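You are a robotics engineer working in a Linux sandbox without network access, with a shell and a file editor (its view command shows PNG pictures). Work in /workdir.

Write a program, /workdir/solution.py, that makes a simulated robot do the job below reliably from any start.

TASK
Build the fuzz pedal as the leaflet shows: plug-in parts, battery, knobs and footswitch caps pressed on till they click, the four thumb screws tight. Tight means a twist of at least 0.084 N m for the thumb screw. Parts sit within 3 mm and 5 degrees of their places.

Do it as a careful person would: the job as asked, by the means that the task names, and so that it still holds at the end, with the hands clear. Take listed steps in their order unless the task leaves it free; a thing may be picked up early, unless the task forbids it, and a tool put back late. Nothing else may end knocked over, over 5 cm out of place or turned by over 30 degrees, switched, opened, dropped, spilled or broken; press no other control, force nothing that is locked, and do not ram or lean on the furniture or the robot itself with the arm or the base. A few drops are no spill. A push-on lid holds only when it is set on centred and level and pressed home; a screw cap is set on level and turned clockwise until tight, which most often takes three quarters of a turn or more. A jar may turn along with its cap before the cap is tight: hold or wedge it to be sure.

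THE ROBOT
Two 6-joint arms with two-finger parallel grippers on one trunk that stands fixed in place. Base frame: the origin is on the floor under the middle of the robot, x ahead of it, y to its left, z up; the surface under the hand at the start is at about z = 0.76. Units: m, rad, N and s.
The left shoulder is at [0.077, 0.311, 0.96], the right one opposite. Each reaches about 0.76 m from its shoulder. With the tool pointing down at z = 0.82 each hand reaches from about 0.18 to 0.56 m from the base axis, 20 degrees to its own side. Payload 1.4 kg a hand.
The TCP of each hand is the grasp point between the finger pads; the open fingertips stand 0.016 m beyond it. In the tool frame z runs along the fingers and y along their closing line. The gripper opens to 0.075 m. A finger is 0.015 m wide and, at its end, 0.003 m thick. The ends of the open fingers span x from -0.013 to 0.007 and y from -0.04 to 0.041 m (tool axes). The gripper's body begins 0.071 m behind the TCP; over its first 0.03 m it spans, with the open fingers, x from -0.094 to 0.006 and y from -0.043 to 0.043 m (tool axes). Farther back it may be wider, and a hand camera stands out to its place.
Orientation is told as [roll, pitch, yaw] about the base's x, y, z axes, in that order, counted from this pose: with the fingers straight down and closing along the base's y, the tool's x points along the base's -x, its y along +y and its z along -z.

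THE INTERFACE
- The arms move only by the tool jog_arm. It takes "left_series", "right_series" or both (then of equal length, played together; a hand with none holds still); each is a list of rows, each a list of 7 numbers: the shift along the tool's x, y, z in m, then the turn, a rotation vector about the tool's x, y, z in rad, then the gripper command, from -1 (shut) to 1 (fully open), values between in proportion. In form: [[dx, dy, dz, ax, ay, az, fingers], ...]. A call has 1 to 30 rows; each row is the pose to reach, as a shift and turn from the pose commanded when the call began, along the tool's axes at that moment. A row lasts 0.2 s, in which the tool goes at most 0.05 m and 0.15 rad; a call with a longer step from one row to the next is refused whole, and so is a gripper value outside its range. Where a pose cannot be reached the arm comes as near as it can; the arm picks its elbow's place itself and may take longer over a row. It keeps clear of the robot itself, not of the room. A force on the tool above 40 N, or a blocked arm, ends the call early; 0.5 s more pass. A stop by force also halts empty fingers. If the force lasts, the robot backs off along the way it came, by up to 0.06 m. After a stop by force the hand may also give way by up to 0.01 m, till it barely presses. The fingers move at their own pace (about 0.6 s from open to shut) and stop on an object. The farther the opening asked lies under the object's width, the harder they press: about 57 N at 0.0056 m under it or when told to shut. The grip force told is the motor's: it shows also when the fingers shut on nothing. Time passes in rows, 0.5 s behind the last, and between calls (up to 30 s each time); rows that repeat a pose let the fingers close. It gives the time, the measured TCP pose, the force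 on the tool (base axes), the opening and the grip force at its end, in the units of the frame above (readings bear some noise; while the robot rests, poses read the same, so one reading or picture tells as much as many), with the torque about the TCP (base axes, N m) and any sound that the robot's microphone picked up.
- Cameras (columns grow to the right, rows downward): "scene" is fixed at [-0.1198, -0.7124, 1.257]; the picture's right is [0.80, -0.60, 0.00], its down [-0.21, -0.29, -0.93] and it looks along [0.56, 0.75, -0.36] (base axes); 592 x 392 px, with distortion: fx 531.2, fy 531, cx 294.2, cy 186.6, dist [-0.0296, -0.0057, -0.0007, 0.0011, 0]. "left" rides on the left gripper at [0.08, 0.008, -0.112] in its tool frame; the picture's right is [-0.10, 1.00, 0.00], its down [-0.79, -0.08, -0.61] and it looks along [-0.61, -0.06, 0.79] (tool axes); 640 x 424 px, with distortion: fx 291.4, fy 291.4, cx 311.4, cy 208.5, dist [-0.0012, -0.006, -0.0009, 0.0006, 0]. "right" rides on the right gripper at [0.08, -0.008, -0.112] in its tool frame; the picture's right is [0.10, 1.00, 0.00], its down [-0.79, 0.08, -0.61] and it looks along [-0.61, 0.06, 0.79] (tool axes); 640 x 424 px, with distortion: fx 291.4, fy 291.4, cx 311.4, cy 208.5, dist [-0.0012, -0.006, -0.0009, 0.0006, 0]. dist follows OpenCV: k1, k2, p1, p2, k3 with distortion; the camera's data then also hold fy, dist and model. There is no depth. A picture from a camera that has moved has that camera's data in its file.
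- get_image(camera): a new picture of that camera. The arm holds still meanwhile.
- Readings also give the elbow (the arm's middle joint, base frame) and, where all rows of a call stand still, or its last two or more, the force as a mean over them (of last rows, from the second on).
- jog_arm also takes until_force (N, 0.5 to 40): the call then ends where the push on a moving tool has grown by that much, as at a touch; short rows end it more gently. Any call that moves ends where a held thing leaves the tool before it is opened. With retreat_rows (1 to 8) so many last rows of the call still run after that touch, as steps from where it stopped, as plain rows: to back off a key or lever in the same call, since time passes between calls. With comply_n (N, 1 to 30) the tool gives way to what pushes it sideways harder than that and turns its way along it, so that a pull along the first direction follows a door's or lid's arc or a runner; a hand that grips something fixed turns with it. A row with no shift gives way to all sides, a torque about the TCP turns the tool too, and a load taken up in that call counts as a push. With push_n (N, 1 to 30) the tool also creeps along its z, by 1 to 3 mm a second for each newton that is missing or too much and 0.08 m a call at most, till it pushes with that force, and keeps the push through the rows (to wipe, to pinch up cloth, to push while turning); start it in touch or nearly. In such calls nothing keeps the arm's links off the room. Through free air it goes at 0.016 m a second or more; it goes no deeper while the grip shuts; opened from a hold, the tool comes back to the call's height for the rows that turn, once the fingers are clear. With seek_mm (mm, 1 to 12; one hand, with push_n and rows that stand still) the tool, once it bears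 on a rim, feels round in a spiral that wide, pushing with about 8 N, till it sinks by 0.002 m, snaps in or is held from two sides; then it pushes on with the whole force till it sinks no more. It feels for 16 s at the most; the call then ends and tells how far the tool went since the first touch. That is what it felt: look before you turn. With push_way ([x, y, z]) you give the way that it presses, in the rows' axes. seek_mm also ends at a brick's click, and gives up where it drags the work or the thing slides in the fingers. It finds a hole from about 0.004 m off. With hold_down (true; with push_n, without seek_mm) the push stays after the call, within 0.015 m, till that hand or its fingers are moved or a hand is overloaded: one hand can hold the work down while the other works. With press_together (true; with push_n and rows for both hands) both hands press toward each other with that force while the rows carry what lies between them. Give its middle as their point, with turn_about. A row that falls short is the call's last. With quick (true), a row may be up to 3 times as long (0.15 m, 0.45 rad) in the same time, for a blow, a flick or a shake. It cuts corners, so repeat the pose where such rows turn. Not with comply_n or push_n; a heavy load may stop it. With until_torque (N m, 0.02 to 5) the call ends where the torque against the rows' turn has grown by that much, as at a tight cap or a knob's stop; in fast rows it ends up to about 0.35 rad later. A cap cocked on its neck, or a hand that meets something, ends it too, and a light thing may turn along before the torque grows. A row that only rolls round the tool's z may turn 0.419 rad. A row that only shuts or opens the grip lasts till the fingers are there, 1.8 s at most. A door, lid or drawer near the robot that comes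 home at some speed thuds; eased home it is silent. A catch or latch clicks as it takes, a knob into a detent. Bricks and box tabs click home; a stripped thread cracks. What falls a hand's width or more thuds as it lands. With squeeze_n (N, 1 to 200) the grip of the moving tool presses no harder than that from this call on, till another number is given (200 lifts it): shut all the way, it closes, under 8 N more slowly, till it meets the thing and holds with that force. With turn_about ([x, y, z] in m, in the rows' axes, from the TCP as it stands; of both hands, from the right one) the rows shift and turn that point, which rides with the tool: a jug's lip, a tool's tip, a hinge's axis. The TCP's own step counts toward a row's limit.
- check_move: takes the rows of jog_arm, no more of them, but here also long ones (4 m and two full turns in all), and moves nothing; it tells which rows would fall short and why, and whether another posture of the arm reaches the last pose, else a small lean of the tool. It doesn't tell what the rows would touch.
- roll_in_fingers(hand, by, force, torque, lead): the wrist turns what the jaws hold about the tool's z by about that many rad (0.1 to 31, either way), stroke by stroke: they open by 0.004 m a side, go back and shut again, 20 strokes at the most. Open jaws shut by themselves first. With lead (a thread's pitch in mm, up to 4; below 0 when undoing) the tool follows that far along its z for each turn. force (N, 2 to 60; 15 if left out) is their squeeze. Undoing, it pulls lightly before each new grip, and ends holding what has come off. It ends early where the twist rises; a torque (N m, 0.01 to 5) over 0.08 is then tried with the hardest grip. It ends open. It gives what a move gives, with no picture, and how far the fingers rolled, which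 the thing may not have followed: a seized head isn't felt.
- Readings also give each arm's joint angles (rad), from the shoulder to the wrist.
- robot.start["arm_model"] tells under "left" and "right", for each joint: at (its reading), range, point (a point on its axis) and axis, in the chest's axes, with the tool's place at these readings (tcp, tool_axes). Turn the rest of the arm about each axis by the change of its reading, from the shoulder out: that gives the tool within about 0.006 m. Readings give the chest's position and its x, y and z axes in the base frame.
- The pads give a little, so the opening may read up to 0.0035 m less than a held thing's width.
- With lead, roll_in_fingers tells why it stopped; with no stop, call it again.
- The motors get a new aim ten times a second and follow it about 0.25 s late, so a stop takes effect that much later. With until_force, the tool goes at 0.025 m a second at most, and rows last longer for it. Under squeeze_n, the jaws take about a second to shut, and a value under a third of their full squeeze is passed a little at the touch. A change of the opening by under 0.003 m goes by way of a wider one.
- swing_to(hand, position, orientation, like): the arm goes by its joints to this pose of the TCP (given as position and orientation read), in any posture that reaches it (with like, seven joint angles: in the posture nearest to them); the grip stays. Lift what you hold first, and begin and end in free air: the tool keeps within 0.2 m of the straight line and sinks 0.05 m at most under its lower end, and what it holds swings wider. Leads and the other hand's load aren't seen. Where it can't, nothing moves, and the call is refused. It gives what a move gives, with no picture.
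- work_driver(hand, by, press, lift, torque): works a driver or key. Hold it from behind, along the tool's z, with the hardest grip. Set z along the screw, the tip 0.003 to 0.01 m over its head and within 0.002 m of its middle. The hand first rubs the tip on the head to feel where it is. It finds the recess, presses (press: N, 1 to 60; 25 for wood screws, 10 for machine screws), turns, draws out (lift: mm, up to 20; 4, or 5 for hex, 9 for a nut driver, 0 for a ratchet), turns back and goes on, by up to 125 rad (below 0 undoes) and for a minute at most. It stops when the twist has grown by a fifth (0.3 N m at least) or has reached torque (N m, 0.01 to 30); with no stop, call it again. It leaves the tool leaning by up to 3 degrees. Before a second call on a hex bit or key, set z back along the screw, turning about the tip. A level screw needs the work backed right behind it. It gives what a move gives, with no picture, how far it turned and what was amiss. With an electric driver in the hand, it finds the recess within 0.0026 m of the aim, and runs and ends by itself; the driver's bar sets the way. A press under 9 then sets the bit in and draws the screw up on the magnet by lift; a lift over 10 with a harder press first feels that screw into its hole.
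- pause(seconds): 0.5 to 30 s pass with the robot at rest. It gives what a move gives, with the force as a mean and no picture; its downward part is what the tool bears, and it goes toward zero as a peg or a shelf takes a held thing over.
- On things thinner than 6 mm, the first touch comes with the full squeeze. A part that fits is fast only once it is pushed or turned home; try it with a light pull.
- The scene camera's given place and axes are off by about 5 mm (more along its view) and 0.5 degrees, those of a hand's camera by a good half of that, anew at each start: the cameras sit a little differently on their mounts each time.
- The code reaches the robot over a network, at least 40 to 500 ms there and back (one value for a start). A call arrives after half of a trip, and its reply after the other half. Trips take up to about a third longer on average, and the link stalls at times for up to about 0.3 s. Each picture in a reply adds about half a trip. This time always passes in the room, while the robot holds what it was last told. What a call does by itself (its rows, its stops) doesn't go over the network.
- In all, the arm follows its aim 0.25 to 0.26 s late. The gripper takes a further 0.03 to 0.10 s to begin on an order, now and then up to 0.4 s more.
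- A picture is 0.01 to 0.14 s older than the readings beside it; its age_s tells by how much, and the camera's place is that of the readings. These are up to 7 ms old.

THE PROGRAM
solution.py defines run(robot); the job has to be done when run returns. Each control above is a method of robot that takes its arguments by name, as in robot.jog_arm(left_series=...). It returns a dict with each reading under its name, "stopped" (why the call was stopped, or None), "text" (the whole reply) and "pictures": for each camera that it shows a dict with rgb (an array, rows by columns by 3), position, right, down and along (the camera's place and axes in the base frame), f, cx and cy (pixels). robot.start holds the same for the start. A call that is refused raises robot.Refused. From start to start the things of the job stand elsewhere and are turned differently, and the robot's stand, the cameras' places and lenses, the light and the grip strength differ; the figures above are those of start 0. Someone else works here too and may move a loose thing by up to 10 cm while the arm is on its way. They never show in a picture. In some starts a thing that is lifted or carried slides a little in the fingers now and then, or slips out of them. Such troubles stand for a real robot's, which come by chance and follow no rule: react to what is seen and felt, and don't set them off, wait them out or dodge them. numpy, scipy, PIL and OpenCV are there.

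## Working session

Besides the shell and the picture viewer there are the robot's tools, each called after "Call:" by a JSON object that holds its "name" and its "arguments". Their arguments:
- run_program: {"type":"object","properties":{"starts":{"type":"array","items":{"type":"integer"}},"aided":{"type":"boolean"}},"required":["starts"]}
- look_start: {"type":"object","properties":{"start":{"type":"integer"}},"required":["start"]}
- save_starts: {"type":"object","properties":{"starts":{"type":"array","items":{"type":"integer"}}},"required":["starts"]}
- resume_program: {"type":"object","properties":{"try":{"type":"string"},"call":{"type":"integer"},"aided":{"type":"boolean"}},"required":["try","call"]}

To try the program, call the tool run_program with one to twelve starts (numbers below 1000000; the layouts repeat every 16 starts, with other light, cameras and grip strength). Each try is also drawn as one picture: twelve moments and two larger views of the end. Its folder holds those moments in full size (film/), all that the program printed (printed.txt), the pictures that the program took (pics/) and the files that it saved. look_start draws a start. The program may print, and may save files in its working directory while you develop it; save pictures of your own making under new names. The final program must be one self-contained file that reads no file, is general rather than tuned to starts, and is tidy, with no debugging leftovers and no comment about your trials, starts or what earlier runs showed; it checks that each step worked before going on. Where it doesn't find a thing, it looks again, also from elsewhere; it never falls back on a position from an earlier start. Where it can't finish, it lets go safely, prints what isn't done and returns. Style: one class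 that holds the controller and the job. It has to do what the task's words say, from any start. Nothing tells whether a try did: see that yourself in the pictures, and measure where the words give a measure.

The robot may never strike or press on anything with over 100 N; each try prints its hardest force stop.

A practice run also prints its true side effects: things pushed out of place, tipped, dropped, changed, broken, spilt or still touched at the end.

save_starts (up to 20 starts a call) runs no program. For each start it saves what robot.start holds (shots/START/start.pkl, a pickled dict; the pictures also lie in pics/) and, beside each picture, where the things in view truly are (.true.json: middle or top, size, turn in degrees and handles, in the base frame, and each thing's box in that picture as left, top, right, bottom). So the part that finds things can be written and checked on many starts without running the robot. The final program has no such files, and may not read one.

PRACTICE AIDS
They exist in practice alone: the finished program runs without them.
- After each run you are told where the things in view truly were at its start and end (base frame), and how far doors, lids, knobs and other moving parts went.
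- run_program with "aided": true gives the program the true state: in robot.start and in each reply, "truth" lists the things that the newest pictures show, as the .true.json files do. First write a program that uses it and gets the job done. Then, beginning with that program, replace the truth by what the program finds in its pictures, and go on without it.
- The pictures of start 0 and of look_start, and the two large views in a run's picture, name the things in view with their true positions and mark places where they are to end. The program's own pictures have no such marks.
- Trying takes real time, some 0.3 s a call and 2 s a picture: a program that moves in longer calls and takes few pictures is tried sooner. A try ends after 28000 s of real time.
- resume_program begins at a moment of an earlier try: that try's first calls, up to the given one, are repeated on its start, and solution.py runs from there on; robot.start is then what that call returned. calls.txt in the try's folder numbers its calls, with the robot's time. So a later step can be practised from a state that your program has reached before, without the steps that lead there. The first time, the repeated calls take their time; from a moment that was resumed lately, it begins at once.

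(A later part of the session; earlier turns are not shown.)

View /workdir/v/m10.png

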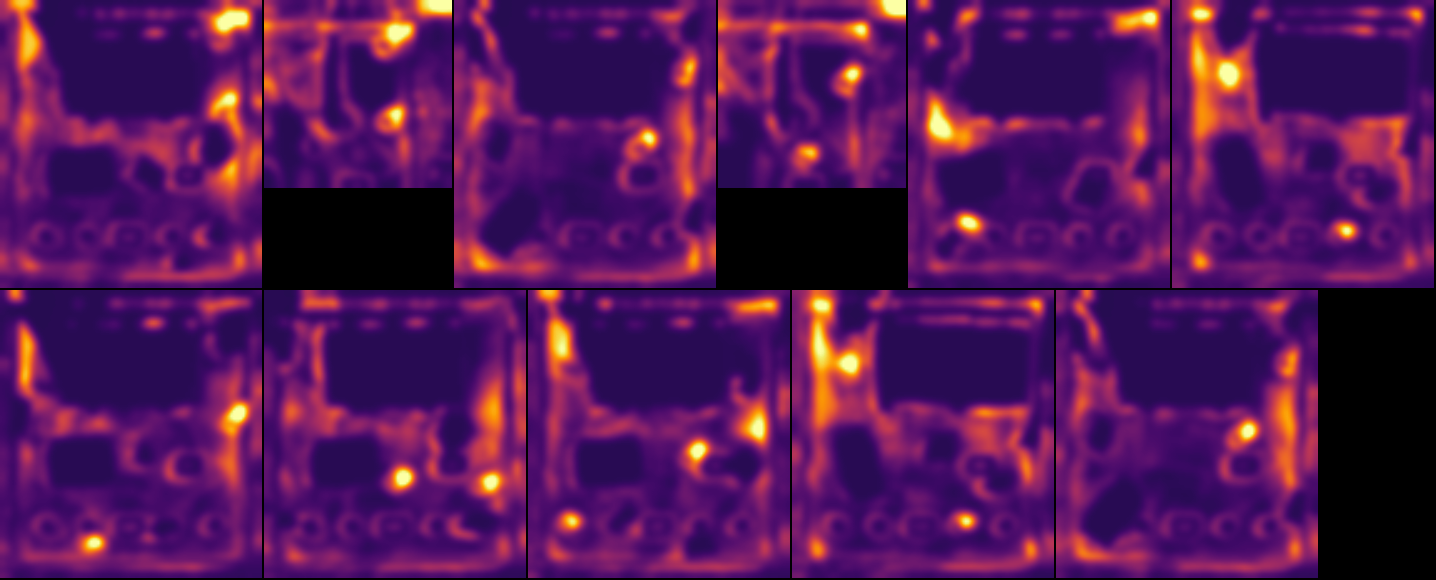

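```bash
cd /workdir; grep -B7 -A2 "was stopped on its way" runs/025_start47/log.txt | cut -c1-220; echo; python3 dev/steps.py runs/025_start32 5 | cut -c1-160 | head -24; echo; python3 dev/steps.py runs/025_start43 2 | cut -c1-160 | head; echo; python3 dev/steps.py runs/025_start35 9 | cut -c1-160 | head -50; echo;  python3 dev/steps.py runs/025_start41 8 | cut -c1-160 | head -30
```

```text
 548 outline enclosure True [355.14 -87.09 758.97] yaw 1.9 tilt 0.0
 553 tour enclosure s0.65 n338 u2.6 ; enclosure s0.77 n246 u2.2 [355.66 -85.67 759.12] yaw 2.0 tilt 0.1
 553 ===== install right panel cpu 217
 555 plan panel direct contact [-0.1 0.0 14.1] w 59.4 lean 22 22 room 9
 569 gripped 59.4 pre: panel s0.66 n303 u2.9 calls 14
 571 lifted 59.4 panel s0.64 n264 u2.7 [4.1 0.2 23.0]
 572   !! stopped in row 10 (right hand): the held thing left the tool; the commanded pose is now the measured one stopped in row 10 (right hand): the held thing left the tool; the commanded pose is now the measured one
Setback: the right arm was stopped on its way.
 572 RECOVER panel 0.1
 579 plan panel direct contact [0.0 0.0 14.5] w 59.4 lean 22 22 room 9

 155 ===== install left chip cpu 75
 163 cand chip 44 s0.50 c0.73 [559.4 144.6 786.3] t69 [43, 43, 41]
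 163 plan chip REST [296.91 265.74 760.93] yaw 54.0 tilt 70.0 contact [-1.3 0.0 10.9] w 19.7 lean 21 20 room 9
Setback: the fingers did not close on the chip.
 172 RECOVER None 0.0
 182 sits True [-0.8 -0.2 0.1][0.6 0.0 -0.3] board s0.61 n418 u1.9 ; board s0.59 n338 u3.6
 189 cand chip 33 s0.44 c0.68 [556.1 122.5 786.4] t69 [31, 5, 2]
 189 plan chip REST [303.09 274.26 760.83] yaw -126.0 tilt 70.0 contact [-3.8 0.0 8.6] w 19.7 lean 6 5 room 9
 202 gripped 18.7 pre: chip s0.39 n48 u2.1 calls 13
 204 lifted 18.7 chip unseen [-9.4 0.0 19.1]
 215   !! None left hand out of reach, approached as far as the arm can: row 20 (row 20: the arm would meet the robot's body; short by 0.006 m and 0.0 rad)
 219 cand chip 35 s0.51 c0.59 [302.6 273.8 760.6] t68 [35, 34, 34]
 219 plan chip direct contact [-1.1 0.0 10.4] w 19.7 lean 30 37 room 9
 228 gripped 18.7 pre: chip s0.46 n52 u1.7 calls 9
 230 lifted 18.7 chip unseen [10.1 -0.0 22.9]
 233  aim True board s0.58 n373 u3.8  [-1.0 -2.0 17.3][-0.4 -0.1 -0.0]
 237  aim True board s0.55 n347 u3.2  [0.2 0.1 9.0][0.4 0.1 -0.8]
 241   down [2.5 -1.6 5.3][-0.2 -0.5 0.2] [-0.4 -0.5 3.0]
 244   !! None left hand out of reach, approached as far as the arm can: row 2 (row 2: the arm would meet the robot's body; short by 0.01 m and 0.035 rad) heard
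 246 ENTERED chip

  44 ===== install left board cpu 60
  46 plan board REST [360.   200.   761.51] yaw 100.0 tilt 0.0 contact [22.4 0.0 8.2] w 11.4 lean 22 23 room 9
  58 gripped 10.7 pre: board s0.57 n420 u2.1 calls 12
  60 lifted 10.7 board s0.57 n351 u1.1 [-16.0 -0.2 28.9]
  69 plan board direct contact [22.6 0.5 11.0] w 11.4 lean 1 0 room 9
Setback: the fingers did not close on the board.
  74 RECOVER None 4.6
  81 plan board direct contact [21.2 0.0 11.0] w 11.4 lean 0 0 room 9
  88 gripped 10.8 pre: board s0.70 n499 u2.8 calls 7
  90 lifted 10.8 board s0.70 n469 u0.5 [20.1 0.0 26.0]

 402 ===== install left battery cpu 175
 410 cand battery 68 s0.69 c0.43 [540.9 222.7 783.6] t2 [65, 7, 4]
 410 plan battery direct contact [-0.7 0.0 14.5] w 48.6 lean 14 14 room 9
 418 gripped 47.4 pre: battery s0.74 n92 u4.0 calls 8
 420 lifted 47.4 battery unseen [5.4 0.0 26.6]
 422  aim True enclosure s0.82 n230 u2.7  [-0.4 -2.6 16.7][-0.2 0.2 -0.2]
 424  aim True enclosure s0.63 n223 u5.1  [-0.1 0.1 10.3][0.1 0.2 0.0]
 428   down [0.3 -0.0 7.0][0.2 0.1 0.1] [-0.9 1.1 6.6]
 432   push 16 [0.1 0.8 5.8][0.4 0.1 -0.1] [0.5 -0.2 14.9]
 435  aim True enclosure s0.63 n230 u2.8  [-0.1 0.3 11.5][0.2 0.1 -0.1]
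 444   down [1.3 -1.2 7.2][-0.0 -0.0 0.0] [-0.7 0.1 8.1]
 448   push 16 [0.3 0.3 5.7][0.3 0.1 0.1] [-0.1 -0.1 15.6]
 451  aim True enclosure s0.64 n225 u0.8  [0.0 0.4 10.7][0.1 0.0 0.0]
 453   down [0.6 0.0 6.9][0.2 -0.0 -0.3] [-1.8 1.0 7.9]
 457   push 16 [0.0 0.9 6.2][0.3 0.1 -0.4] [0.0 -0.9 16.8]
 460  aim True enclosure s0.64 n225 u3.1  [-1.4 2.0 12.2][0.2 0.1 -0.4]
 469   down [-0.5 0.7 6.6][-0.0 0.0 0.5] [-2.8 1.5 9.5]
 473   push 16 [-0.5 1.4 6.0][0.2 -0.2 0.5] [0.3 -0.7 16.3]
 476  aim True enclosure s0.64 n228 u1.4  [-1.3 1.5 10.8][0.1 -0.1 0.5]
 485   down [0.7 -0.7 7.0][0.1 -0.1 0.2] [-1.9 2.4 9.4]
 489   push 16 [0.3 0.1 6.2][0.2 -0.0 0.1] [0.0 0.3 16.3]
 492  aim True enclosure s0.65 n221 u0.8  [-1.3 1.3 9.8][0.4 0.2 0.1]
 501   down [1.0 -0.5 6.7][-0.1 0.1 -0.1] [-0.4 -1.4 11.6]
 505   push 16 [1.2 1.3 5.7][0.4 -0.0 -0.1] [0.1 -1.0 17.5]
 508  aim True enclosure s0.65 n227 u3.6  [-0.4 2.3 9.4][0.5 0.2 -0.2]
 517   down [-0.9 0.4 7.1][0.2 0.0 0.2] [-2.1 2.2 11.2]
 521   push 16 [-1.7 2.1 5.9][0.6 0.2 0.2] [-0.4 -0.2 16.2]
 524  aim True enclosure s0.64 n229 u3.5  [-1.0 1.2 13.9][0.1 -0.2 0.6]
 530   down [1.8 -1.0 6.8][0.0 -0.1 -0.0] [-2.9 3.1 10.3]
 534   push 16 [2.1 -0.3 6.0][0.2 -0.2 -0.1] [0.2 -0.4 18.4]
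 537  aim True enclosure s0.63 n232 u1.2  [2.9 -1.3 11.7][-0.2 -0.5 -0.1]
 546   down [0.7 -0.3 6.2][-0.1 0.1 -0.4] [-0.8 -1.2 12.6]
 550   push 16 [0.5 1.0 6.0][0.1 -0.1 -0.6] [-1.5 -0.2 17.9]
 553  aim True enclosure s0.65 n214 u0.9  [-4.3 5.9 10.5][1.0 0.8 -0.5]
 562   down [-0.8 0.7 7.0][0.8 -0.5 -0.6] [-2.8 3.1 12.9]
 566   push 16 [-2.0 1.9 6.1][1.0 -0.3 -0.7] [0.9 -1.6 16.9]
 569  aim True enclosure s0.67 n215 u1.4  [-4.9 5.3 11.3][1.8 0.4 -0.5]
 578   down [4.0 -2.9 6.6][-0.4 -0.1 -0.3] [-0.5 0.0 14.1]
 582   push 16 [4.2 -0.4 5.8][-0.1 -0.5 -0.5] [0.0 -1.3 18.2]
 585  aim True enclosure s0.79 n245 u5.3  [1.6 2.7 12.0][0.2 -0.3 -0.4]
 594   !! None heard: snap
 594   down [-2.1 0.6 -0.3][-0.1 -0.1 -0.1] [-0.6 1.5 9.1]
 594 ENTERED battery

 377 ===== install left transistor cpu 144
 385 cand transistor 23 s0.39 c0.66 [499.7 226.9 787.9] t91 [23, 23, 23]
Setback: no grip takes the transistor where it is to go.
 385 RECOVER None 75.1
 393 sits True [0.3 0.7 -0.5][0.0 -0.2 -0.3] board s0.58 n393 u2.2 ; board s0.60 n298 u2.4
 399 cand transistor 21 s0.34 c0.62 [499.9 227.3 787.7] t91 [20, 20, 20]
 399 plan transistor REST [380.   192.9  763.42] yaw 180.0 tilt 90.0 contact [-1.2 0.7 7.1] w 14.2 lean 30 0 room 9
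 407 gripped 12.9 pre: transistor s0.48 n45 u1.6 calls 8
 409 lifted 12.9 transistor unseen [4.1 -7.1 15.6]
 423 cand transistor 22 s0.38 c0.60 [381.8 191.7 762.9] t92 [20, 20, 17]
 423 plan transistor REST [510.   200.   782.93] yaw 20.0 tilt 0.0 contact [0.0 0.0 12.4] w 9.7 lean 35 55 room 9
 430 gripped 8.6 pre: transistor s0.26 n61 u2.4 calls 7
 432 lifted 8.6 transistor unseen [8.3 -0.0 21.0]
 447 cand transistor 30 s0.64 c0.82 [510.5 199.6 782.1] t1 [30, 30, 30]
 447 plan transistor direct contact [0.0 0.0 11.7] w 9.7 lean 0 0 room 9
 458 gripped 8.6 pre: transistor s0.48 n39 u1.0 calls 11
 460 lifted 8.6 transistor unseen [0.2 0.0 24.8]
 462  aim True board s0.65 n352 u3.1  [-2.0 1.8 19.7][-0.0 0.5 -0.1]
 465  aim True board s0.67 n332 u3.1  [0.3 0.1 9.5][0.5 0.2 3.1]
 473   down [-0.1 0.1 4.2][-0.1 0.0 0.1] [0.7 0.7 3.5]
 476   !! None heard: snap
 477 ENTERED transistor
```

```bash
cd /workdir; wc -l src/*; cat src/a_geom.py src/c_const.py
```

```text
   283 src/a_geom.py
   171 src/b_sight.py
    53 src/c_const.py
   175 src/c_kit.py
   235 src/d_belief.py
   207 src/e_find.py
   142 src/f_move.py
   304 src/g_handle.py
   288 src/h_job.py
  1858 total
"""Builds the fuzz pedal with the two arms, guided by the hand cameras."""
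import functools
import itertools
from types import SimpleNamespace as Record

import cv2
import numpy as np
from scipy.spatial import ConvexHull
from scipy.spatial.transform import Rotation

MM = 0.001
DEG = np.pi / 180
UP = np.array([0.0, 0.0, 1.0])
TOOL_DOWN = np.diag([-1.0, 1.0, -1.0])


# ---------------------------------------------------------------- geometry
# A pose is a 4 x 4 matrix; a step is a shift and a rotation vector, six numbers in all.

def turn(vector):
    return Rotation.from_rotvec(np.array(vector, float)).as_matrix()


def turn_of(matrix):
    return Rotation.from_matrix(matrix).as_rotvec()


def about_z(angle):
    return turn(np.multiply.outer(angle, UP))


def about_y(angle):
    return turn(np.multiply.outer(angle, [0, 1, 0]))


def unit(vector):
    return vector / (np.linalg.norm(vector, axis=-1, keepdims=True) + 1e-12)


def ramp(value, low, high):
    return np.clip((value - low) / (high - low), 0, 1)


def wrap(angle, period=2 * np.pi):
    return (angle + period / 2) % period - period / 2


def frame(position=(0, 0, 0), rotation=np.eye(3)):
    pose = np.zeros(np.broadcast_shapes(np.shape(position)[:-1], np.shape(rotation)[:-2]) + (4, 4))
    pose[..., :3, :3], pose[..., :3, 3], pose[..., 3, 3] = rotation, position, 1
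    return pose


def inverse(pose):
    return np.linalg.inv(pose)


def apply(pose, points):
    return np.asarray(points) @ pose[:3, :3].T + pose[:3, 3]


def shifted(pose, shift):
    return frame(pose[..., :3, 3] + shift, pose[..., :3, :3])


def nudged(pose, step):
    """The pose shifted by step[:3] and turned about its own origin by step[3:]."""
    return frame(pose[:3, 3] + step[..., :3], turn(step[..., 3:]) @ pose[:3, :3])


def step_between(start, end):
    return np.r_[end[:3, 3] - start[:3, 3], turn_of(end[:3, :3] @ start[:3, :3].T)]


def yaw_of(pose):
    return np.arctan2(pose[1, 0], pose[0, 0])


def tilt_of(pose):
    return np.arccos(np.clip(pose[2, 2], -1, 1))


def leaning(yaw, lean):
    """The tool's axes when its fingers point down and lean toward the heading yaw."""
    return about_z(yaw) @ about_y(-np.asarray(lean)) @ TOOL_DOWN


def carried(lever=(0, 0, 0), axes=np.eye(3)):
    """How a step, given along the axes, moves a frame that rides at the lever's end."""
    x, y, z = lever
    jacobian = np.zeros((6, 6))
    jacobian[:3, :3] = jacobian[3:, 3:] = axes
    jacobian[:3, 3:] = np.array([[0, z, -y], [-z, 0, x], [y, -x, 0]]) @ axes
    return jacobian


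def doubt(across, height, tilt, yaw):
    """The covariance of a step, from spreads in millimetres and degrees."""
    return np.diag(np.square([across * MM, across * MM, height * MM, tilt * DEG, tilt * DEG, yaw * DEG]))


# ---------------------------------------------------------------- shapes
# A shape is made of convex solids, which hide and block things, and of marks: points on its
# edges, each with its direction, the signed radius if it is on a cylinder's flank, and the
# edge's length if that is straight. Sizes in mm.

def line(start, end, spacing=3.0):
    start, end = np.array(start, float), np.array(end, float)
    length = np.linalg.norm(end - start)
    count = int(np.clip(length / spacing + 0.37, 2, 24))
    return [Record(marks=[[*(start + (end - start) * (k + 1) / (count + 1)), *unit(end - start), 0, length]
                          for k in range(count)])]


def path(*corners, spacing=3.0):
    return sum((line(a, b, spacing) for a, b in zip(corners, corners[1:])), [])


def rect(x, y, half_x, half_y, z):
    return path(*[(x + a * half_x, y + b * half_y, z) for a, b in ((1, 1), (-1, 1), (-1, -1), (1, -1), (1, 1))])


def circle(x, y, radius, z):
    angles = np.linspace(0, 2 * np.pi, 10 if radius < 3.7 else 18, endpoint=False)
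    return [Record(marks=[[x + radius * np.cos(a), y + radius * np.sin(a), z, -np.sin(a), np.cos(a), 0, 0, 0]
                          for a in angles])]


def solid(corners, colour=None):
    return [Record(corners=np.array(corners, float), colour=colour)]


def block(x, y, half_x, half_y, low, high, colour=None):
    return solid(list(itertools.product((x - half_x, x + half_x), (y - half_y, y + half_y), (low, high))), colour)


def peg(x, y, radius, low, high, colour=None, top_radius=None):
    angles = np.linspace(0, 2 * np.pi, 12, endpoint=False)
    return solid([(x + r * np.cos(a), y + r * np.sin(a), z)
                  for r, z in ((radius, low), (top_radius or radius, high)) for a in angles], colour)


def box(x, y, half_x, half_y, low, high, colour=None, foot=True):
    parts = block(x, y, half_x, half_y, low, high, colour) + rect(x, y, half_x, half_y, high)
    if high - low > 2.7:
        for a, b in itertools.product((x - half_x, x + half_x), (y - half_y, y + half_y)):
            parts += line((a, b, low), (a, b, high), 2.0)
    return parts + (rect(x, y, half_x, half_y, low) if foot else [])


def cylinder(x, y, radius, low, high, colour=None, foot=True, top_radius=None):
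    top_radius = top_radius or radius
    flanks = [[x, y, low + (high - low) * share, 0, 0, 1, side * (radius + (top_radius - radius) * share), 0]
              for share in np.linspace(0, 1, 5 if high - low < 7.3 else 7)[1:-1] for side in (-1, 1)]
    return (peg(x, y, radius, low, high, colour, top_radius) + [Record(marks=flanks)]
            + circle(x, y, top_radius, high) + (circle(x, y, radius, low) if foot else []))


def make_shape(parts):
    marks = np.array([mark for part in parts for mark in getattr(part, "marks", [])], float).reshape(-1, 8)
    solids = [part for part in parts if hasattr(part, "corners")]
    corners = [part.corners * MM for part in solids]
    planes = np.tile([0.0, 0, 0, -1], (14, len(solids), 1))
    skin = []
    for index, points in enumerate(corners):
        hull = ConvexHull(points)
        faces = np.unique(hull.equations.round(6) + 0.0, axis=0)[:14]
        planes[:len(faces), index] = faces
        touching = np.abs(points @ faces[:, :3].T + faces[:, 3]) < 0.01 * MM
        for a, b in zip(*np.nonzero(np.triu(touching.astype(int) @ touching.T >= 2, 1))):
            count = min(int(np.linalg.norm(points[a] - points[b]) / (3 * MM)) + 2, 26)
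            skin.append(np.linspace(points[a], points[b], count))
    every = np.vstack(corners)
    return Record(points=marks[:, :3] * MM, ways=marks[:, 3:6], radii=marks[:, 6] * MM,
                  bold=(marks[:, 7] > 62) | (marks[:, 7] < 62).all(), corners=corners,
                  planes=planes.astype(np.float32), skin=np.unique(np.vstack(skin).round(4), axis=0),
                  colours=[part.colour for part in solids], low=every.min(0), high=every.max(0),
                  middle=(every.min(0) + every.max(0)) / 2, reach=np.linalg.norm(np.ptp(every, axis=0)) / 2)


def heights_over(shape, points):
    """For each face of each of the shape's solids, the height of each point over it."""
    faces = shape.planes.reshape(-1, 4)
    return (faces[:, :3] @ points.T.astype(np.float32) + faces[:, 3:]).reshape(*shape.planes.shape[:2], -1)


def hidden_by(shape, points, eye, margin=-0.15 * MM):
    """Which of the points the shape, grown by the margin, hides from the eye (all in the shape's frame)."""
    heights = heights_over(shape, np.vstack([eye, points])) - np.float32(margin)
    heights = heights[:, ~(heights > 0).all(2).any(0)]
    rate = heights[..., :1] - heights[..., 1:] + np.float32(1e-9)
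    cut = -heights[..., 1:] / rate
    return (np.where(rate < 0, cut, 0).max(0) < np.where(rate >= 0, cut, 1).min(0)).any(0)


def clearance(shape, points, enough):
    """About how far the nearest of the points (in the shape's frame) is from the shape."""
    near = points[((points > shape.low - enough) & (points < shape.high + enough)).all(1)]
    return min(heights_over(shape, near).max(0).min(), enough) if len(near) else enough


def gap_between(first, first_pose, second, second_pose, enough):
    relative = inverse(first_pose) @ second_pose
    if np.linalg.norm(apply(relative, second.middle) - first.middle) > first.reach + second.reach + enough:
        return enough
    return min(clearance(first, apply(relative, second.skin), enough),
               clearance(second, apply(inverse(relative), first.skin), enough))


# ---------------------------------------------------------------- arms
# Joints, as counted here: azimuth, three pitches, the wrist's sideways tilt and its roll.

def make_arm(start, side):
    model = start["arm_model"][side]
    at, limits, points, axes = (np.array(model[key])[[0, 1, 3, 4, 5, 6]] for key in ("at", "range", "point", "axis"))
    points = points + start["chest position"]
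    tool = frame(np.add(model["tcp"], start["chest position"]), turn(turn_of(np.array(model["tool_axes"]).T)))
    wrist = points[4] + axes[4] * ((points[5] - points[4]) @ axes[4])
    arm = Record(base=np.r_[points[0, :2], points[1, 2]], offset=np.linalg.norm(points[1, :2] - points[0, :2]),
                 links=np.linalg.norm(np.diff([*points[1:4], wrist], axis=0), axis=1),
                 wrist=apply(inverse(tool), wrist))
    joints = joints_for(arm, tool)
    signs = np.sign((arm_axes(arm, joints)[1] * axes).sum(1))
    arm.limits = np.sort(joints[:, None] + signs[:, None] * (limits - at[:, None]), axis=1)
    return arm


def arm_points(arm, joints):
    """Shoulder, elbow, the forearm's end and the wrist."""
    out = about_z(joints[..., 0])[..., 0]
    points = [arm.base + out * arm.offset]
    for length, pitch in zip(arm.links, np.cumsum(joints[..., 1:4], -1).T):
        points.append(points[-1] + length * (out * np.sin(pitch)[..., None] + UP * np.cos(pitch)[..., None]))
    return points


def tool_pose(arm, joints):
    angles = np.stack([joints[..., 1:4].sum(-1), joints[..., 4], joints[..., 5]], -1)
    rotation = about_z(joints[..., 0]) @ Rotation.from_euler("YXZ", angles).as_matrix()
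    return frame(arm_points(arm, joints)[-1] - rotation @ arm.wrist, rotation)


def joints_for(arm, pose):
    """The joints that give the tool this pose; where it is out of reach, the elbow comes out straight."""
    wrist = pose[..., :3, 3] + pose[..., :3, :3] @ arm.wrist - arm.base
    azimuth = np.arctan2(wrist[..., 1], wrist[..., 0])
    local = about_z(-azimuth) @ pose[..., :3, :3]
    pitch = np.arctan2(local[..., 0, 2], local[..., 2, 2]) % (2 * np.pi)
    upper, fore, last = arm.links
    out = np.hypot(wrist[..., 0], wrist[..., 1]) - arm.offset - last * np.sin(pitch)
    up = wrist[..., 2] - last * np.cos(pitch)
    elbow = np.arccos(np.clip((out ** 2 + up ** 2 - upper ** 2 - fore ** 2) / (2 * upper * fore), -1, 1))
    shoulder = np.arctan2(out, up) - np.arctan2(fore * np.sin(elbow), upper + fore * np.cos(elbow))
    return np.stack([azimuth, shoulder, elbow, pitch - shoulder - elbow,
                     -np.arcsin(np.clip(local[..., 1, 2], -1, 1)), np.arctan2(local[..., 1, 0], local[..., 1, 1])], -1)


def joint_room(arm, joints):
    """The least angle left to a joint's stop; a nearly straight elbow counts as one."""
    room = np.minimum(joints - arm.limits[:, 0], arm.limits[:, 1] - joints)
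    return np.minimum(room.min(-1), joints[..., 2] - 0.4)


def arm_axes(arm, joints):
    """A point on each joint's axis, and that axis."""
    points = arm_points(arm, joints)
    plane = about_z(joints[0])
    axes = [UP, *[plane[:, 1]] * 3, (plane @ about_y(joints[1:4].sum()))[:, 0], tool_pose(arm, joints)[:3, 2]]
    return np.array([arm.base, *points, points[-1]]), np.array(axes)


def arm_jacobian(arm, joints, point):
    points, axes = arm_axes(arm, joints)
    return np.vstack([np.cross(axes, point - points).T, axes.T])


def gravity_loads(arm, joints):
    """Roughly the torque (N m) that the arm's weight puts on each joint."""
    points, axes = arm_axes(arm, joints)
    middles = np.array([*(points[1:3] + points[2:4]) / 2, points[3], points[4],
                        apply(tool_pose(arm, joints), (-0.04, 0, -0.1))])
    torques = np.cross(middles - points[:, None], -9.8 * np.outer([1.4, 0.9, 0.45, 0.4, 0.7], UP))
    return np.triu((torques * axes[:, None]).sum(2), -1).sum(1)


TABLE_HEIGHT = 0.76
WIDEST, FULL_SQUEEZE = 0.075, 200
HEADROOM = 0.097
SIGHT_LINE = np.array([-0.55, 0, 0.835])
JOINT_OFFSET = np.array([0.03, 0.02, 0.02, 0.045, 0.04, 0.045])
JOINT_SLACK = np.array([0.9, 0.8, 0.9, 1.0, 0.9, 0.6]) * 1e-3
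JOINT_PLAY = np.array([2.85, 0.8, 0.6, 0.1, 0.6, 0.85]) * 1e-3
JOINT_SAG = np.array([0, 1.3, 2.7, 3.5, 3.5, 0]) * 1e-3
JOINT_SAG_DOUBT = np.array([0.01, 0.6, 1.8, 5, 4, 0.01]) * 1e-3
JOINT_FRICTION = np.array([3.8, 15, 9.5, 7, 5, 6.5]) * 1e-3
JOINT_STIFFNESS = np.array([80.0, 80, 80, 10, 10, 10])
LEAST_JOINT_STEP = np.array([1, 1.2, 2.5, 2.5, 1.5, 2]) * 1e-3
VIEWS_KEPT, ATTEMPTS = 8, 5
FINGER_END = 15.6
MAP_CORNER, MAP_SIZE = np.array([0.1, -0.55]), (700, 1100)
# The room that the gripper is given, sideways and below in mm: least at the fingertips, most at its body.
MARGINS = ((1, 0.4), (2.5, 1.8), (4.5, 4.5), (7, 8))
# The large things, each with its height over the table as the kit is laid out.
DECKS = {"board": 0.038, "panel": 0.0412, "enclosure": 0.002, "pedal": 0.04, "parts tray": 0.026, "panel tray": 0.026}
LANDMARKS = ("board", "panel", "enclosure", "pedal")

# A colour as log(red / green) and log(blue / green), the least share of that, and its width.
HUES = {"green": (-1.05, -0.55, 0.5, 0.3), "purple": (0.8, 0.95, 0.5, 0.3), "blue": (-0.35, 0.6, 0.42, 0.25),
        "orange": (0.63, -0.95, 0.72, 0.16), "gold": (0.29, -0.9, 0.62, 0.13), "red": (1.45, -0.15, 0.55, 0.35)}
# For a colour that shadows or the mat may share: the sureness from which it counts, its cap and its weight.
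COLOUR_WORTH = {"black": (0.25, 0.5, 1), "pins": (0.3, 0.9, 2), "silver": (0.1, 1, 0.4)}
BONUS = 3.0
LEAST_SUPPORT, LEAST_TINTED, LEAST_MERIT, SURE_MERIT = 0.37, 0.25, 10.0, 17.0
MOST_LEAN = 42 * DEG
PRESSES = (7, 10, 13, 16, 20, 24, 28)
# A screw takes about five turns to run down. The twist that is asked of it includes the wrist's own friction.
STROKE, FREE_STROKES, MOST_STROKES, SCREW_TWIST = 2.6, 12, 22, 0.15
# How well a thing's pose in the fingers is known, along the tool's axes: as they have shut on it, and if it may have slid.
PINCH_DOUBT = np.diag(np.square([0.5 * MM, 0.3 * MM, 0.5 * MM, DEG, 2.5 * DEG, DEG]))
SLIDE_DOUBT = np.diag(np.square([3 * MM, 0.4 * MM, 2.5 * MM, DEG, 5 * DEG, DEG]))
ON_END = np.array([[0.0, 0, -1], [-1, 0, 0], [0, 1, 0]])
FINGERTIPS = np.array([1, 0, FINGER_END]) * MM
COLUMN = np.array([(0.095 * np.cos(angle), 0.095 * np.sin(angle), 0.1) for angle in np.arange(0, 360, 15) * DEG])
# The space beside a tray's outer edge, where other things stand.
NEIGHBOURS = np.array(list(itertools.product((-0.12, 0.15), (0.112, 0.25), (-0.026, 0.04))))
BENCHES = {"left": (0.36, 0.02), "right": (0.355, -0.085)}
# Where a part is set down between two grips: on the table, well out or close in, or on the near half of its tray.
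RESTS = ((0.39, 0.2), (0.3, 0.27), (0.5, 0.2))
# Where, about the place that it aims at, a part is tried until it goes in.
PECKS = [(0, 0)] * 2 + [radius * MM * about_z(index * 2.4)[:2, 0] for index, radius in enumerate(np.linspace(0.7, 2.2, 10))]
# Looks at a tray: the point aimed at, from its middle, the bearing and the distance.
TRAY_VIEWS = ((-0.03, 0, 0, 0.22), (-0.05, 0.045, -30, 0.17), (0.04, 0.045, -25, 0.17), (0.05, 0, 0, 0.18),
              (0.04, -0.045, 35, 0.17), (-0.05, -0.045, 40, 0.17), (-0.06, 0, 0, 0.17))
# What lies on each hand's side: a plate on a tray, and the small parts.
KIT = {"left": ("board", "parts tray", "battery", "relay", "capacitor", "capacitor", "chip", "transistor", "transistor"),
       "right": ("panel", "panel tray", "cap", "cap", "knob", "knob", "knob", "screw", "screw", "screw", "screw")}
```

```bash
cd /workdir; cat src/h_job.py
```

```text
    # ------------------------------------------------------------ searching

    def find_plate(self, hand):
        """Finds the board or the panel, on its tray or else on the table."""
        plate, side = hand.plate, np.sign(hand.arm.base[1])
        spots = [(0.58, 0.2 * side), (0.56, 0.12 * side), (0.56, 0.28 * side), (0.4, 0.2 * side), (0.4, 0.04 * side)]
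        if plate.pose is not None:
            spots.insert(0, plate.pose[:2, 3].copy())
        for x, y in spots:
            views = self.tour(hand, [self.raised(hand, frame((max(x - 0.13, 0.3), y, 0.955), TOOL_DOWN))])
            if self.find_outline(plate, views, (x, y), (0.1, 0.1), np.arange(0, 360, 7.5) * DEG):
                return
        raise Setback(f"the {plate.name} is not to be seen")

    def find_pedal(self, hand, near):
        """Finds the enclosure, or the panel once that covers it, somewhere about this point of the table."""
        for bearing in (0, 30, -30):
            views = self.tour(hand, [self.viewpoint(hand, np.array([*near, TABLE_HEIGHT + 0.01]), bearing * DEG, 0.22)])
            if self.find_outline(self.pedal, views, near, (0.11, 0.11), np.arange(-32, 33, 4) * DEG):
                self.tour(hand, self.viewpoints(hand, self.pedal, 2), self.pedal)
                return
        raise Setback(f"the {self.pedal.name} is not to be seen")

    def sees(self, hand, thing):
        """Whether one of the large things is about where it was."""
        return any(self.measure(self.tour(hand, [tool])[0], thing) for tool in self.viewpoints(hand, thing, 2))

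    def survey(self, hand):
        """Finds the hand's tray and the parts on it."""
        plate, tray = hand.plate, hand.tray
        self.find_plate(hand)
        middle = np.r_[plate.pose[:2, 3] - (0.05, 0), TABLE_HEIGHT + DECKS[tray.name]]
        views = self.tour(hand, [self.viewpoint(hand, middle + (x, y, 0), bearing * DEG, distance) for x, y, bearing, distance in TRAY_VIEWS])
        if not self.find_outline(tray, views, middle[:2], (0.05, 0.05), np.arange(-12, 13, 2) * DEG):
            raise Setback(f"the {tray.name} is not to be seen")
        rest = DECKS[plate.name] - plate.local[2, 3]
        if abs(rest) < 6 * MM:
            self.absorb(plate, self.table, shifted(plate.local, UP * rest), np.diag([0, 0, 2 / MM ** 2, 0, 0, 0]))
        for thing in hand.parts:
            for fit in self.candidates(thing, views, tray.pose[:2, 3], (0.115, 0.105))[:1]:
                self.put(thing, self.table, fit.pose, fit.doubt + doubt(1, 1, 0, 0))

    def search(self, hand, thing, middle):
        """Looks for a small part about this point; the likeliest finds get a close look."""
        point = np.r_[middle, self.ground(np.array([middle]))[0] + 8 * MM]
        views = self.tour(hand, [self.viewpoint(hand, point, bearing * DEG, 0.19) for bearing in (-40, 0, 40)])
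        fits = self.candidates(thing, views, middle, (0.075, 0.075))
        for attempt in range(2):
            if fits and fits[0].merit > LEAST_MERIT / 2:
                self.put(thing, self.table, fits[0].pose, fits[0].doubt + doubt(1, 1, 0, 0))
                if self.inspect(hand, thing):
                    return True
                fits = [fit for fit in fits if np.linalg.norm(fit.pose[:3, 3] - fits[0].pose[:3, 3]) > 0.015]
        thing.pose = None
        return False

    def locate(self, hand, thing):
        """Makes sure where a loose thing is, searching for it ever further afield if it is not where it was."""
        if thing is hand.plate:
            if not self.sees(hand, thing):
                self.find_plate(hand)
                self.tour(hand, self.viewpoints(hand, thing, 2), thing)
            return
        if thing.pose is not None and self.inspect(hand, thing):
            return
        side, tray = np.sign(hand.arm.base[1]), hand.tray.pose[:2, 3]
        last = tray if thing.pose is None else thing.pose[:2, 3].copy()
        areas = [tray + (x, y) for x in (-0.05, 0.05) for y in (-0.05, 0.05)]
        areas += [np.array((x, y * side)) for x in (0.3, 0.42) for y in (-0.1, 0.02, 0.14, 0.26, 0.38)]
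        areas += [np.array((x, y * side)) for x in (0.52, 0.6) for y in (0.0, 0.36)]
        for middle in [last] + sorted(areas, key=lambda area: np.linalg.norm(area - last)):
            if self.search(hand, thing, middle):
                return
        raise Setback(f"a {thing.name} is not to be found")

    # ------------------------------------------------------------ the job

    def fetch_pedal(self, hand):
        """Slides the enclosure, with what is in it, to where the hand can work on it from straight above."""
        pedal = self.pedal
        for attempt in range(4):
            self.find_pedal(hand, (0.56, -0.02) if pedal.pose is None else pedal.pose[:2, 3].copy())
            goal = frame((*BENCHES[hand.side], pedal.pose[2, 3]))
            if np.linalg.norm(pedal.pose[:2, 3] - goal[:2, 3]) < 0.02 and abs(yaw_of(pedal.pose)) < 12 * DEG:
                return
            self.grip(hand, pedal, self.plan(hand, pedal, [goal]))
            for place in [frame((0.385, *pedal.pose[1:3, 3]))] * int(pedal.pose[0, 3] > 0.42) + [goal]:
                self.glide(hand, place @ inverse(pedal.local), pace=0.008, learning=0)
            beyond = shifted(goal, (goal - pedal.pose)[:3, 3] * (0.8, 0.8, 0))
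            self.glide(hand, beyond @ inverse(pedal.local), pace=0.005, learning=0)
            self.let_go(hand, self.table)
        raise Setback(f"the {pedal.name} does not slide into reach")

    def check_pedal(self, hand):
        """Makes sure that the pedal stands within reach, and that the board has not come up."""
        if not self.sees(hand, self.pedal) or np.linalg.norm(self.pedal.pose[:2, 3] - BENCHES[hand.side]) > 0.04:
            self.fetch_pedal(hand)
        board = self.inner[0]
        if hand is self.left and board.thing.fitted:
            self.loosen(board.thing, doubt(1, 2.5, 1.5, 0.5))
            if not self.sits(hand, board, 1.5 * MM):
                self.take(hand, board)
                self.lay(hand, board)

    def take(self, hand, seat):
        """Picks the part up so that it can go into the seat; it is set down and gripped anew where one grip will not do."""
        thing = seat.thing
        for attempt in range(5):
            self.locate(hand, thing)
            grip = self.plan(hand, thing, [seat.base.pose @ place for place in seat.places])
            if grip.direct:
                seat.place = inverse(seat.base.pose) @ grip.place
            hand.bound = grip.place
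            self.grip(hand, thing, grip)
            self.lift(hand)
            if grip.direct:
                return
            self.set_down(hand, grip.place)
        raise Setback(f"the {thing.name} does not come to lie well")

    def sits(self, hand, seat, height):
        """Looks whether the part is in its seat, at most that high over it."""
        self.loosen(seat.thing, doubt(0.5, 1, 1, 1))
        seen = [self.measure(view, seat.thing) for view in self.tour(hand, self.viewpoints(hand, seat.thing, 2))]
        miss = self.miss(seat, seat.thing)
        return (any(seen) and np.linalg.norm(miss[:2]) < 2.5 * MM and -2.5 * MM < miss[2] < height
                and np.linalg.norm(miss[3:5]) < 10 * DEG)

    def lay(self, hand, seat):
        """Lays the board or the panel into its place, or stands a screw in its hole."""
        self.enter(hand, seat)
        self.glide(hand, self.hold_over(hand, seat, -2 * MM), pace=0.002, learning=0)
        self.let_go(hand, seat.base)
        if not self.sits(hand, seat, (2.5 if seat.name == "screw" else 1.5) * MM):
            raise Setback(f"the {seat.name} does not lie in its place")

    def plug(self, hand, seat):
        """Presses a part into its seat till it clicks."""
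        if hand.held is not None:
            self.enter(hand, seat)
            self.let_go(hand, seat.base)
        for attempt in range(3):
            if self.clicked or self.sits(hand, seat, seat.rims[0] - MM) and self.press_home(hand, seat):
                break
        else:
            if not self.sits(hand, seat, MM):
                raise Setback(f"the {seat.name} does not click")
        self.put(seat.thing, seat.base, seat.base.pose @ seat.place, doubt(0.3, 0.3, 0.5, 1))

    def install(self, hand, seat):
        """Fits a part into the seat; one that is partly in already is not pulled out again."""
        if seat.thing is None:
            spare = [thing for thing in [hand.plate, *hand.parts] if thing.name == seat.name and not thing.fitted]
            seat.thing = min(spare, key=lambda thing: np.inf if thing.pose is None else thing.pose[0, 3])
        else:
            self.check_pedal(hand)
        if not (seat.forces and seat.thing.parent is seat.base and self.sits(hand, seat, seat.rims[0] - seat.bite)):
            self.take(hand, seat)
        (self.plug if seat.forces else self.lay)(hand, seat)
        seat.thing.fitted = True
        if seat.name == "panel":
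            self.cover(seat.thing)

    def cover(self, panel):
        """From now on the panel stands for the whole pedal."""
        self.attach(panel, self.table)
        for thing in [self.pedal, self.left.plate, *self.left.parts]:
            thing.pose = None
        self.pedal, panel.name, panel.shape = panel, "pedal", self.shapes["pedal"]

    def around_screw(self, hand, seat, yaw):
        """The tool's pose that has the fingertips about a screw's head, just over the panel."""
        hole = apply(seat.base.pose, (*seat.place[:2, 3], (FINGER_END + 3.5) * MM))
        return frame(hole, leaning(np.arctan2(*(hole - hand.arm.base)[1::-1]) + yaw, 0 * yaw))

    def wind(self, hand, seat, start, end, opening, **options):
        """Sets the fingers, then turns the tool about the screw; shut fingers bear down on it a little."""
        tools = self.around_screw(hand, seat, np.linspace(start, end, int(abs(end - start) / 0.135) + 2)[1:])
        readings = [self.reading_at(hand, tool) for tool in shifted(tools, -UP * 1.5 * MM * (opening == 0))]
        return self.follow(hand, [hand.joints] * (3 if opening else 7) + readings, opening, learning=0, **options)

    def tighten(self, hand, seat):
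        """Turns a screw clockwise till it takes the twist twice running; the fingers slip on it before it strips."""
        start, firm, opening, taken = STROKE / 2, STROKE / 2 - 0.35, 22 * MM, 0
        self.check_pedal(hand)
        self.travel(hand, shifted(self.around_screw(hand, seat, start), UP * 0.02), opening)
        self.look(hand)
        self.glide(hand, self.around_screw(hand, seat, start), pace=0.004)
        for stroke in range(MOST_STROKES):
            self.loosen(self.pedal, doubt(1.5, 0.1, 0.1, 3))
            if not self.look(hand, self.pedal):
                raise Setback("the pedal is not where it was")
            self.settle(hand, self.around_screw(hand, seat, start), np.r_[MM, MM, 1.2 * MM, 2 * DEG, 2 * DEG, 10 * DEG])
            yaw = start
            if seat.strokes >= FREE_STROKES:
                self.wind(hand, seat, start, firm, 0.0, squeeze_n=55)
                yaw, taken = firm, taken + 1 if hand.twist > SCREW_TWIST else 0
            if not taken:
                self.wind(hand, seat, yaw, -start, 0.0, squeeze_n=18)
                yaw = -start
            if not 9 * MM < hand.width < 14 * MM:
                raise Setback("the fingers did not close on the screw")
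            self.wind(hand, seat, yaw, start, opening, squeeze_n=FULL_SQUEEZE)
            seat.strokes += 1
            if taken == 2:
                self.glide(hand, shifted(hand.pose, UP * 0.02), pace=0.005)
                return
        raise Setback("a screw does not get tight")

    def recover(self, hand):
        """Frees the hand after a setback: what it still holds is set down on the table."""
        thing = hand.held
        if thing is not None and thing is not self.pedal and hand.width > hand.held_width - 2.5 * MM:
            self.glide(hand, shifted(hand.pose, UP * 0.02), pace=0.005, learning=0)
            turns = about_z(np.arange(0, 360, 15) * DEG) @ hand.bound[:3, :3]
            places = np.array([place for near in RESTS for place in self.rests(hand, thing, near, turns)]).reshape(-1, 4, 4)
            rates = self.rate(hand, shifted(places, UP * 2 * MM) @ inverse(thing.local), hand.width + 7 * MM, self.height_maps())
            if np.isfinite(rates).any():
                self.set_down(hand, places[rates.argmax()])
                return
        if thing is not None:
            fall = self.ground(thing.pose[None, :3, 3], thing)[0] - apply(thing.pose, thing.shape.skin)[:, 2].min()
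            if hand.width > hand.held_width - 2.5 * MM:
                self.glide(hand, shifted(hand.pose, UP * fall), pace=0.002, learning=0)
            else:
                self.put(thing, hand, shifted(thing.pose, UP * fall), doubt(0, 0, 0, 0))
                thing.tilt = 90 * DEG
            self.put(thing, self.table, thing.pose, doubt(4, 3, 2, 5))
        hand.held = None
        self.relax(hand, min(hand.width + 7 * MM, WIDEST))
        self.glide(hand, shifted(hand.pose, UP * 0.02), pace=0.005)

    def insist(self, step, hand, *arguments):
        """Does a step, starting it over after each setback; tells whether it got done."""
        for attempt in range(ATTEMPTS):
            try:
                if attempt or hand.held is not None:
                    self.recover(hand)
                step(hand, *arguments)
                return True
            except (Setback, self.robot.Refused, np.linalg.LinAlgError) as setback:
                print(f"Setback: {setback}.")
        return False

    @staticmethod
    def seats(name, base, spots, rims, yaws=(0,), play=6.0):
        """Where parts go: spots in the base and the heights of the rims over them in mm, turns and their play in degrees."""
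        loose = name in ("board", "panel", "screw")
        return [Record(name=name, base=base, places=[frame(np.array(spot) * MM, about_z(yaw * DEG)) for yaw in yaws],
                       rims=np.array(rims) * MM, bite=(3.2 if name == "screw" else 2.6) * MM, play=play, thing=None, strokes=0,
                       nudges=(3,) if loose else PRESSES[:4], forces=() if loose else PRESSES) for spot in spots]

    def steps(self):
        """The job in the leaflet's order: what each step does, its method and that method's arguments."""
        left, right, box, board, panel = self.left, self.right, self.pedal, self.left.plate, self.right.plate
        self.inner = (self.seats("board", box, [(19, 0, 12.2)], [7.8], play=0.4)
                      + self.seats("capacitor", board, [(0.7, -31, 0), (0.7, 31, 0)], [5.4])
                      + self.seats("chip", board, [(-22.3, 0, 0)], [5.4], (0, 180), 1.2)
                      + self.seats("relay", board, [(0.7, 0, 0)], [5.4], (0, 180), 1.2)
                      + self.seats("transistor", board, [(-22.3, -31, 0), (-22.3, 31, 0)], [5.4])
                      + self.seats("battery", box, [(-36.5, 0, 5)], [5], play=0.8))
        lid = self.seats("panel", box, [(0, 0, 38)], [16.9, 6.5], play=0.3)
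        screws = self.seats("screw", panel, [(51.2 * x, 64.6 * y, -4.5) for x, y in ((-1, -1), (1, 1), (1, -1), (-1, 1))], [4.5])
        tops = (self.seats("knob", panel, [(41.2, y, 1) for y in (36, 0, -36)], [11], play=1.2)
                + self.seats("cap", panel, [(-30, y, 9) for y in (42.1, -42.1)], [7.4]))
        self.outer = lid + screws + tops

        def prepare(hand):
            return [(f"find the parts on the {hand.side}", self.survey, hand), ("bring the enclosure near", self.fetch_pedal, hand)]

        def fit(hand, seats):
            return [(f"fit a {seat.name}", self.install, hand, seat) for seat in seats]

        return (prepare(left) + fit(left, self.inner) + prepare(right) + fit(right, lid + screws)
                + [("tighten a screw", self.tighten, right, seat) for seat in screws] + fit(right, tops))

    def build(self):
        steps = self.steps()
        while steps and self.insist(*steps[0][1:]):
            steps.pop(0)
        for hand in self.hands:
            self.insist(self.park, hand)
        print("Not done: " + ", ".join(step[0] for step in steps) + "." if steps else "The pedal is built.")


def run(robot):
    PedalBuilder(robot).build()
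```

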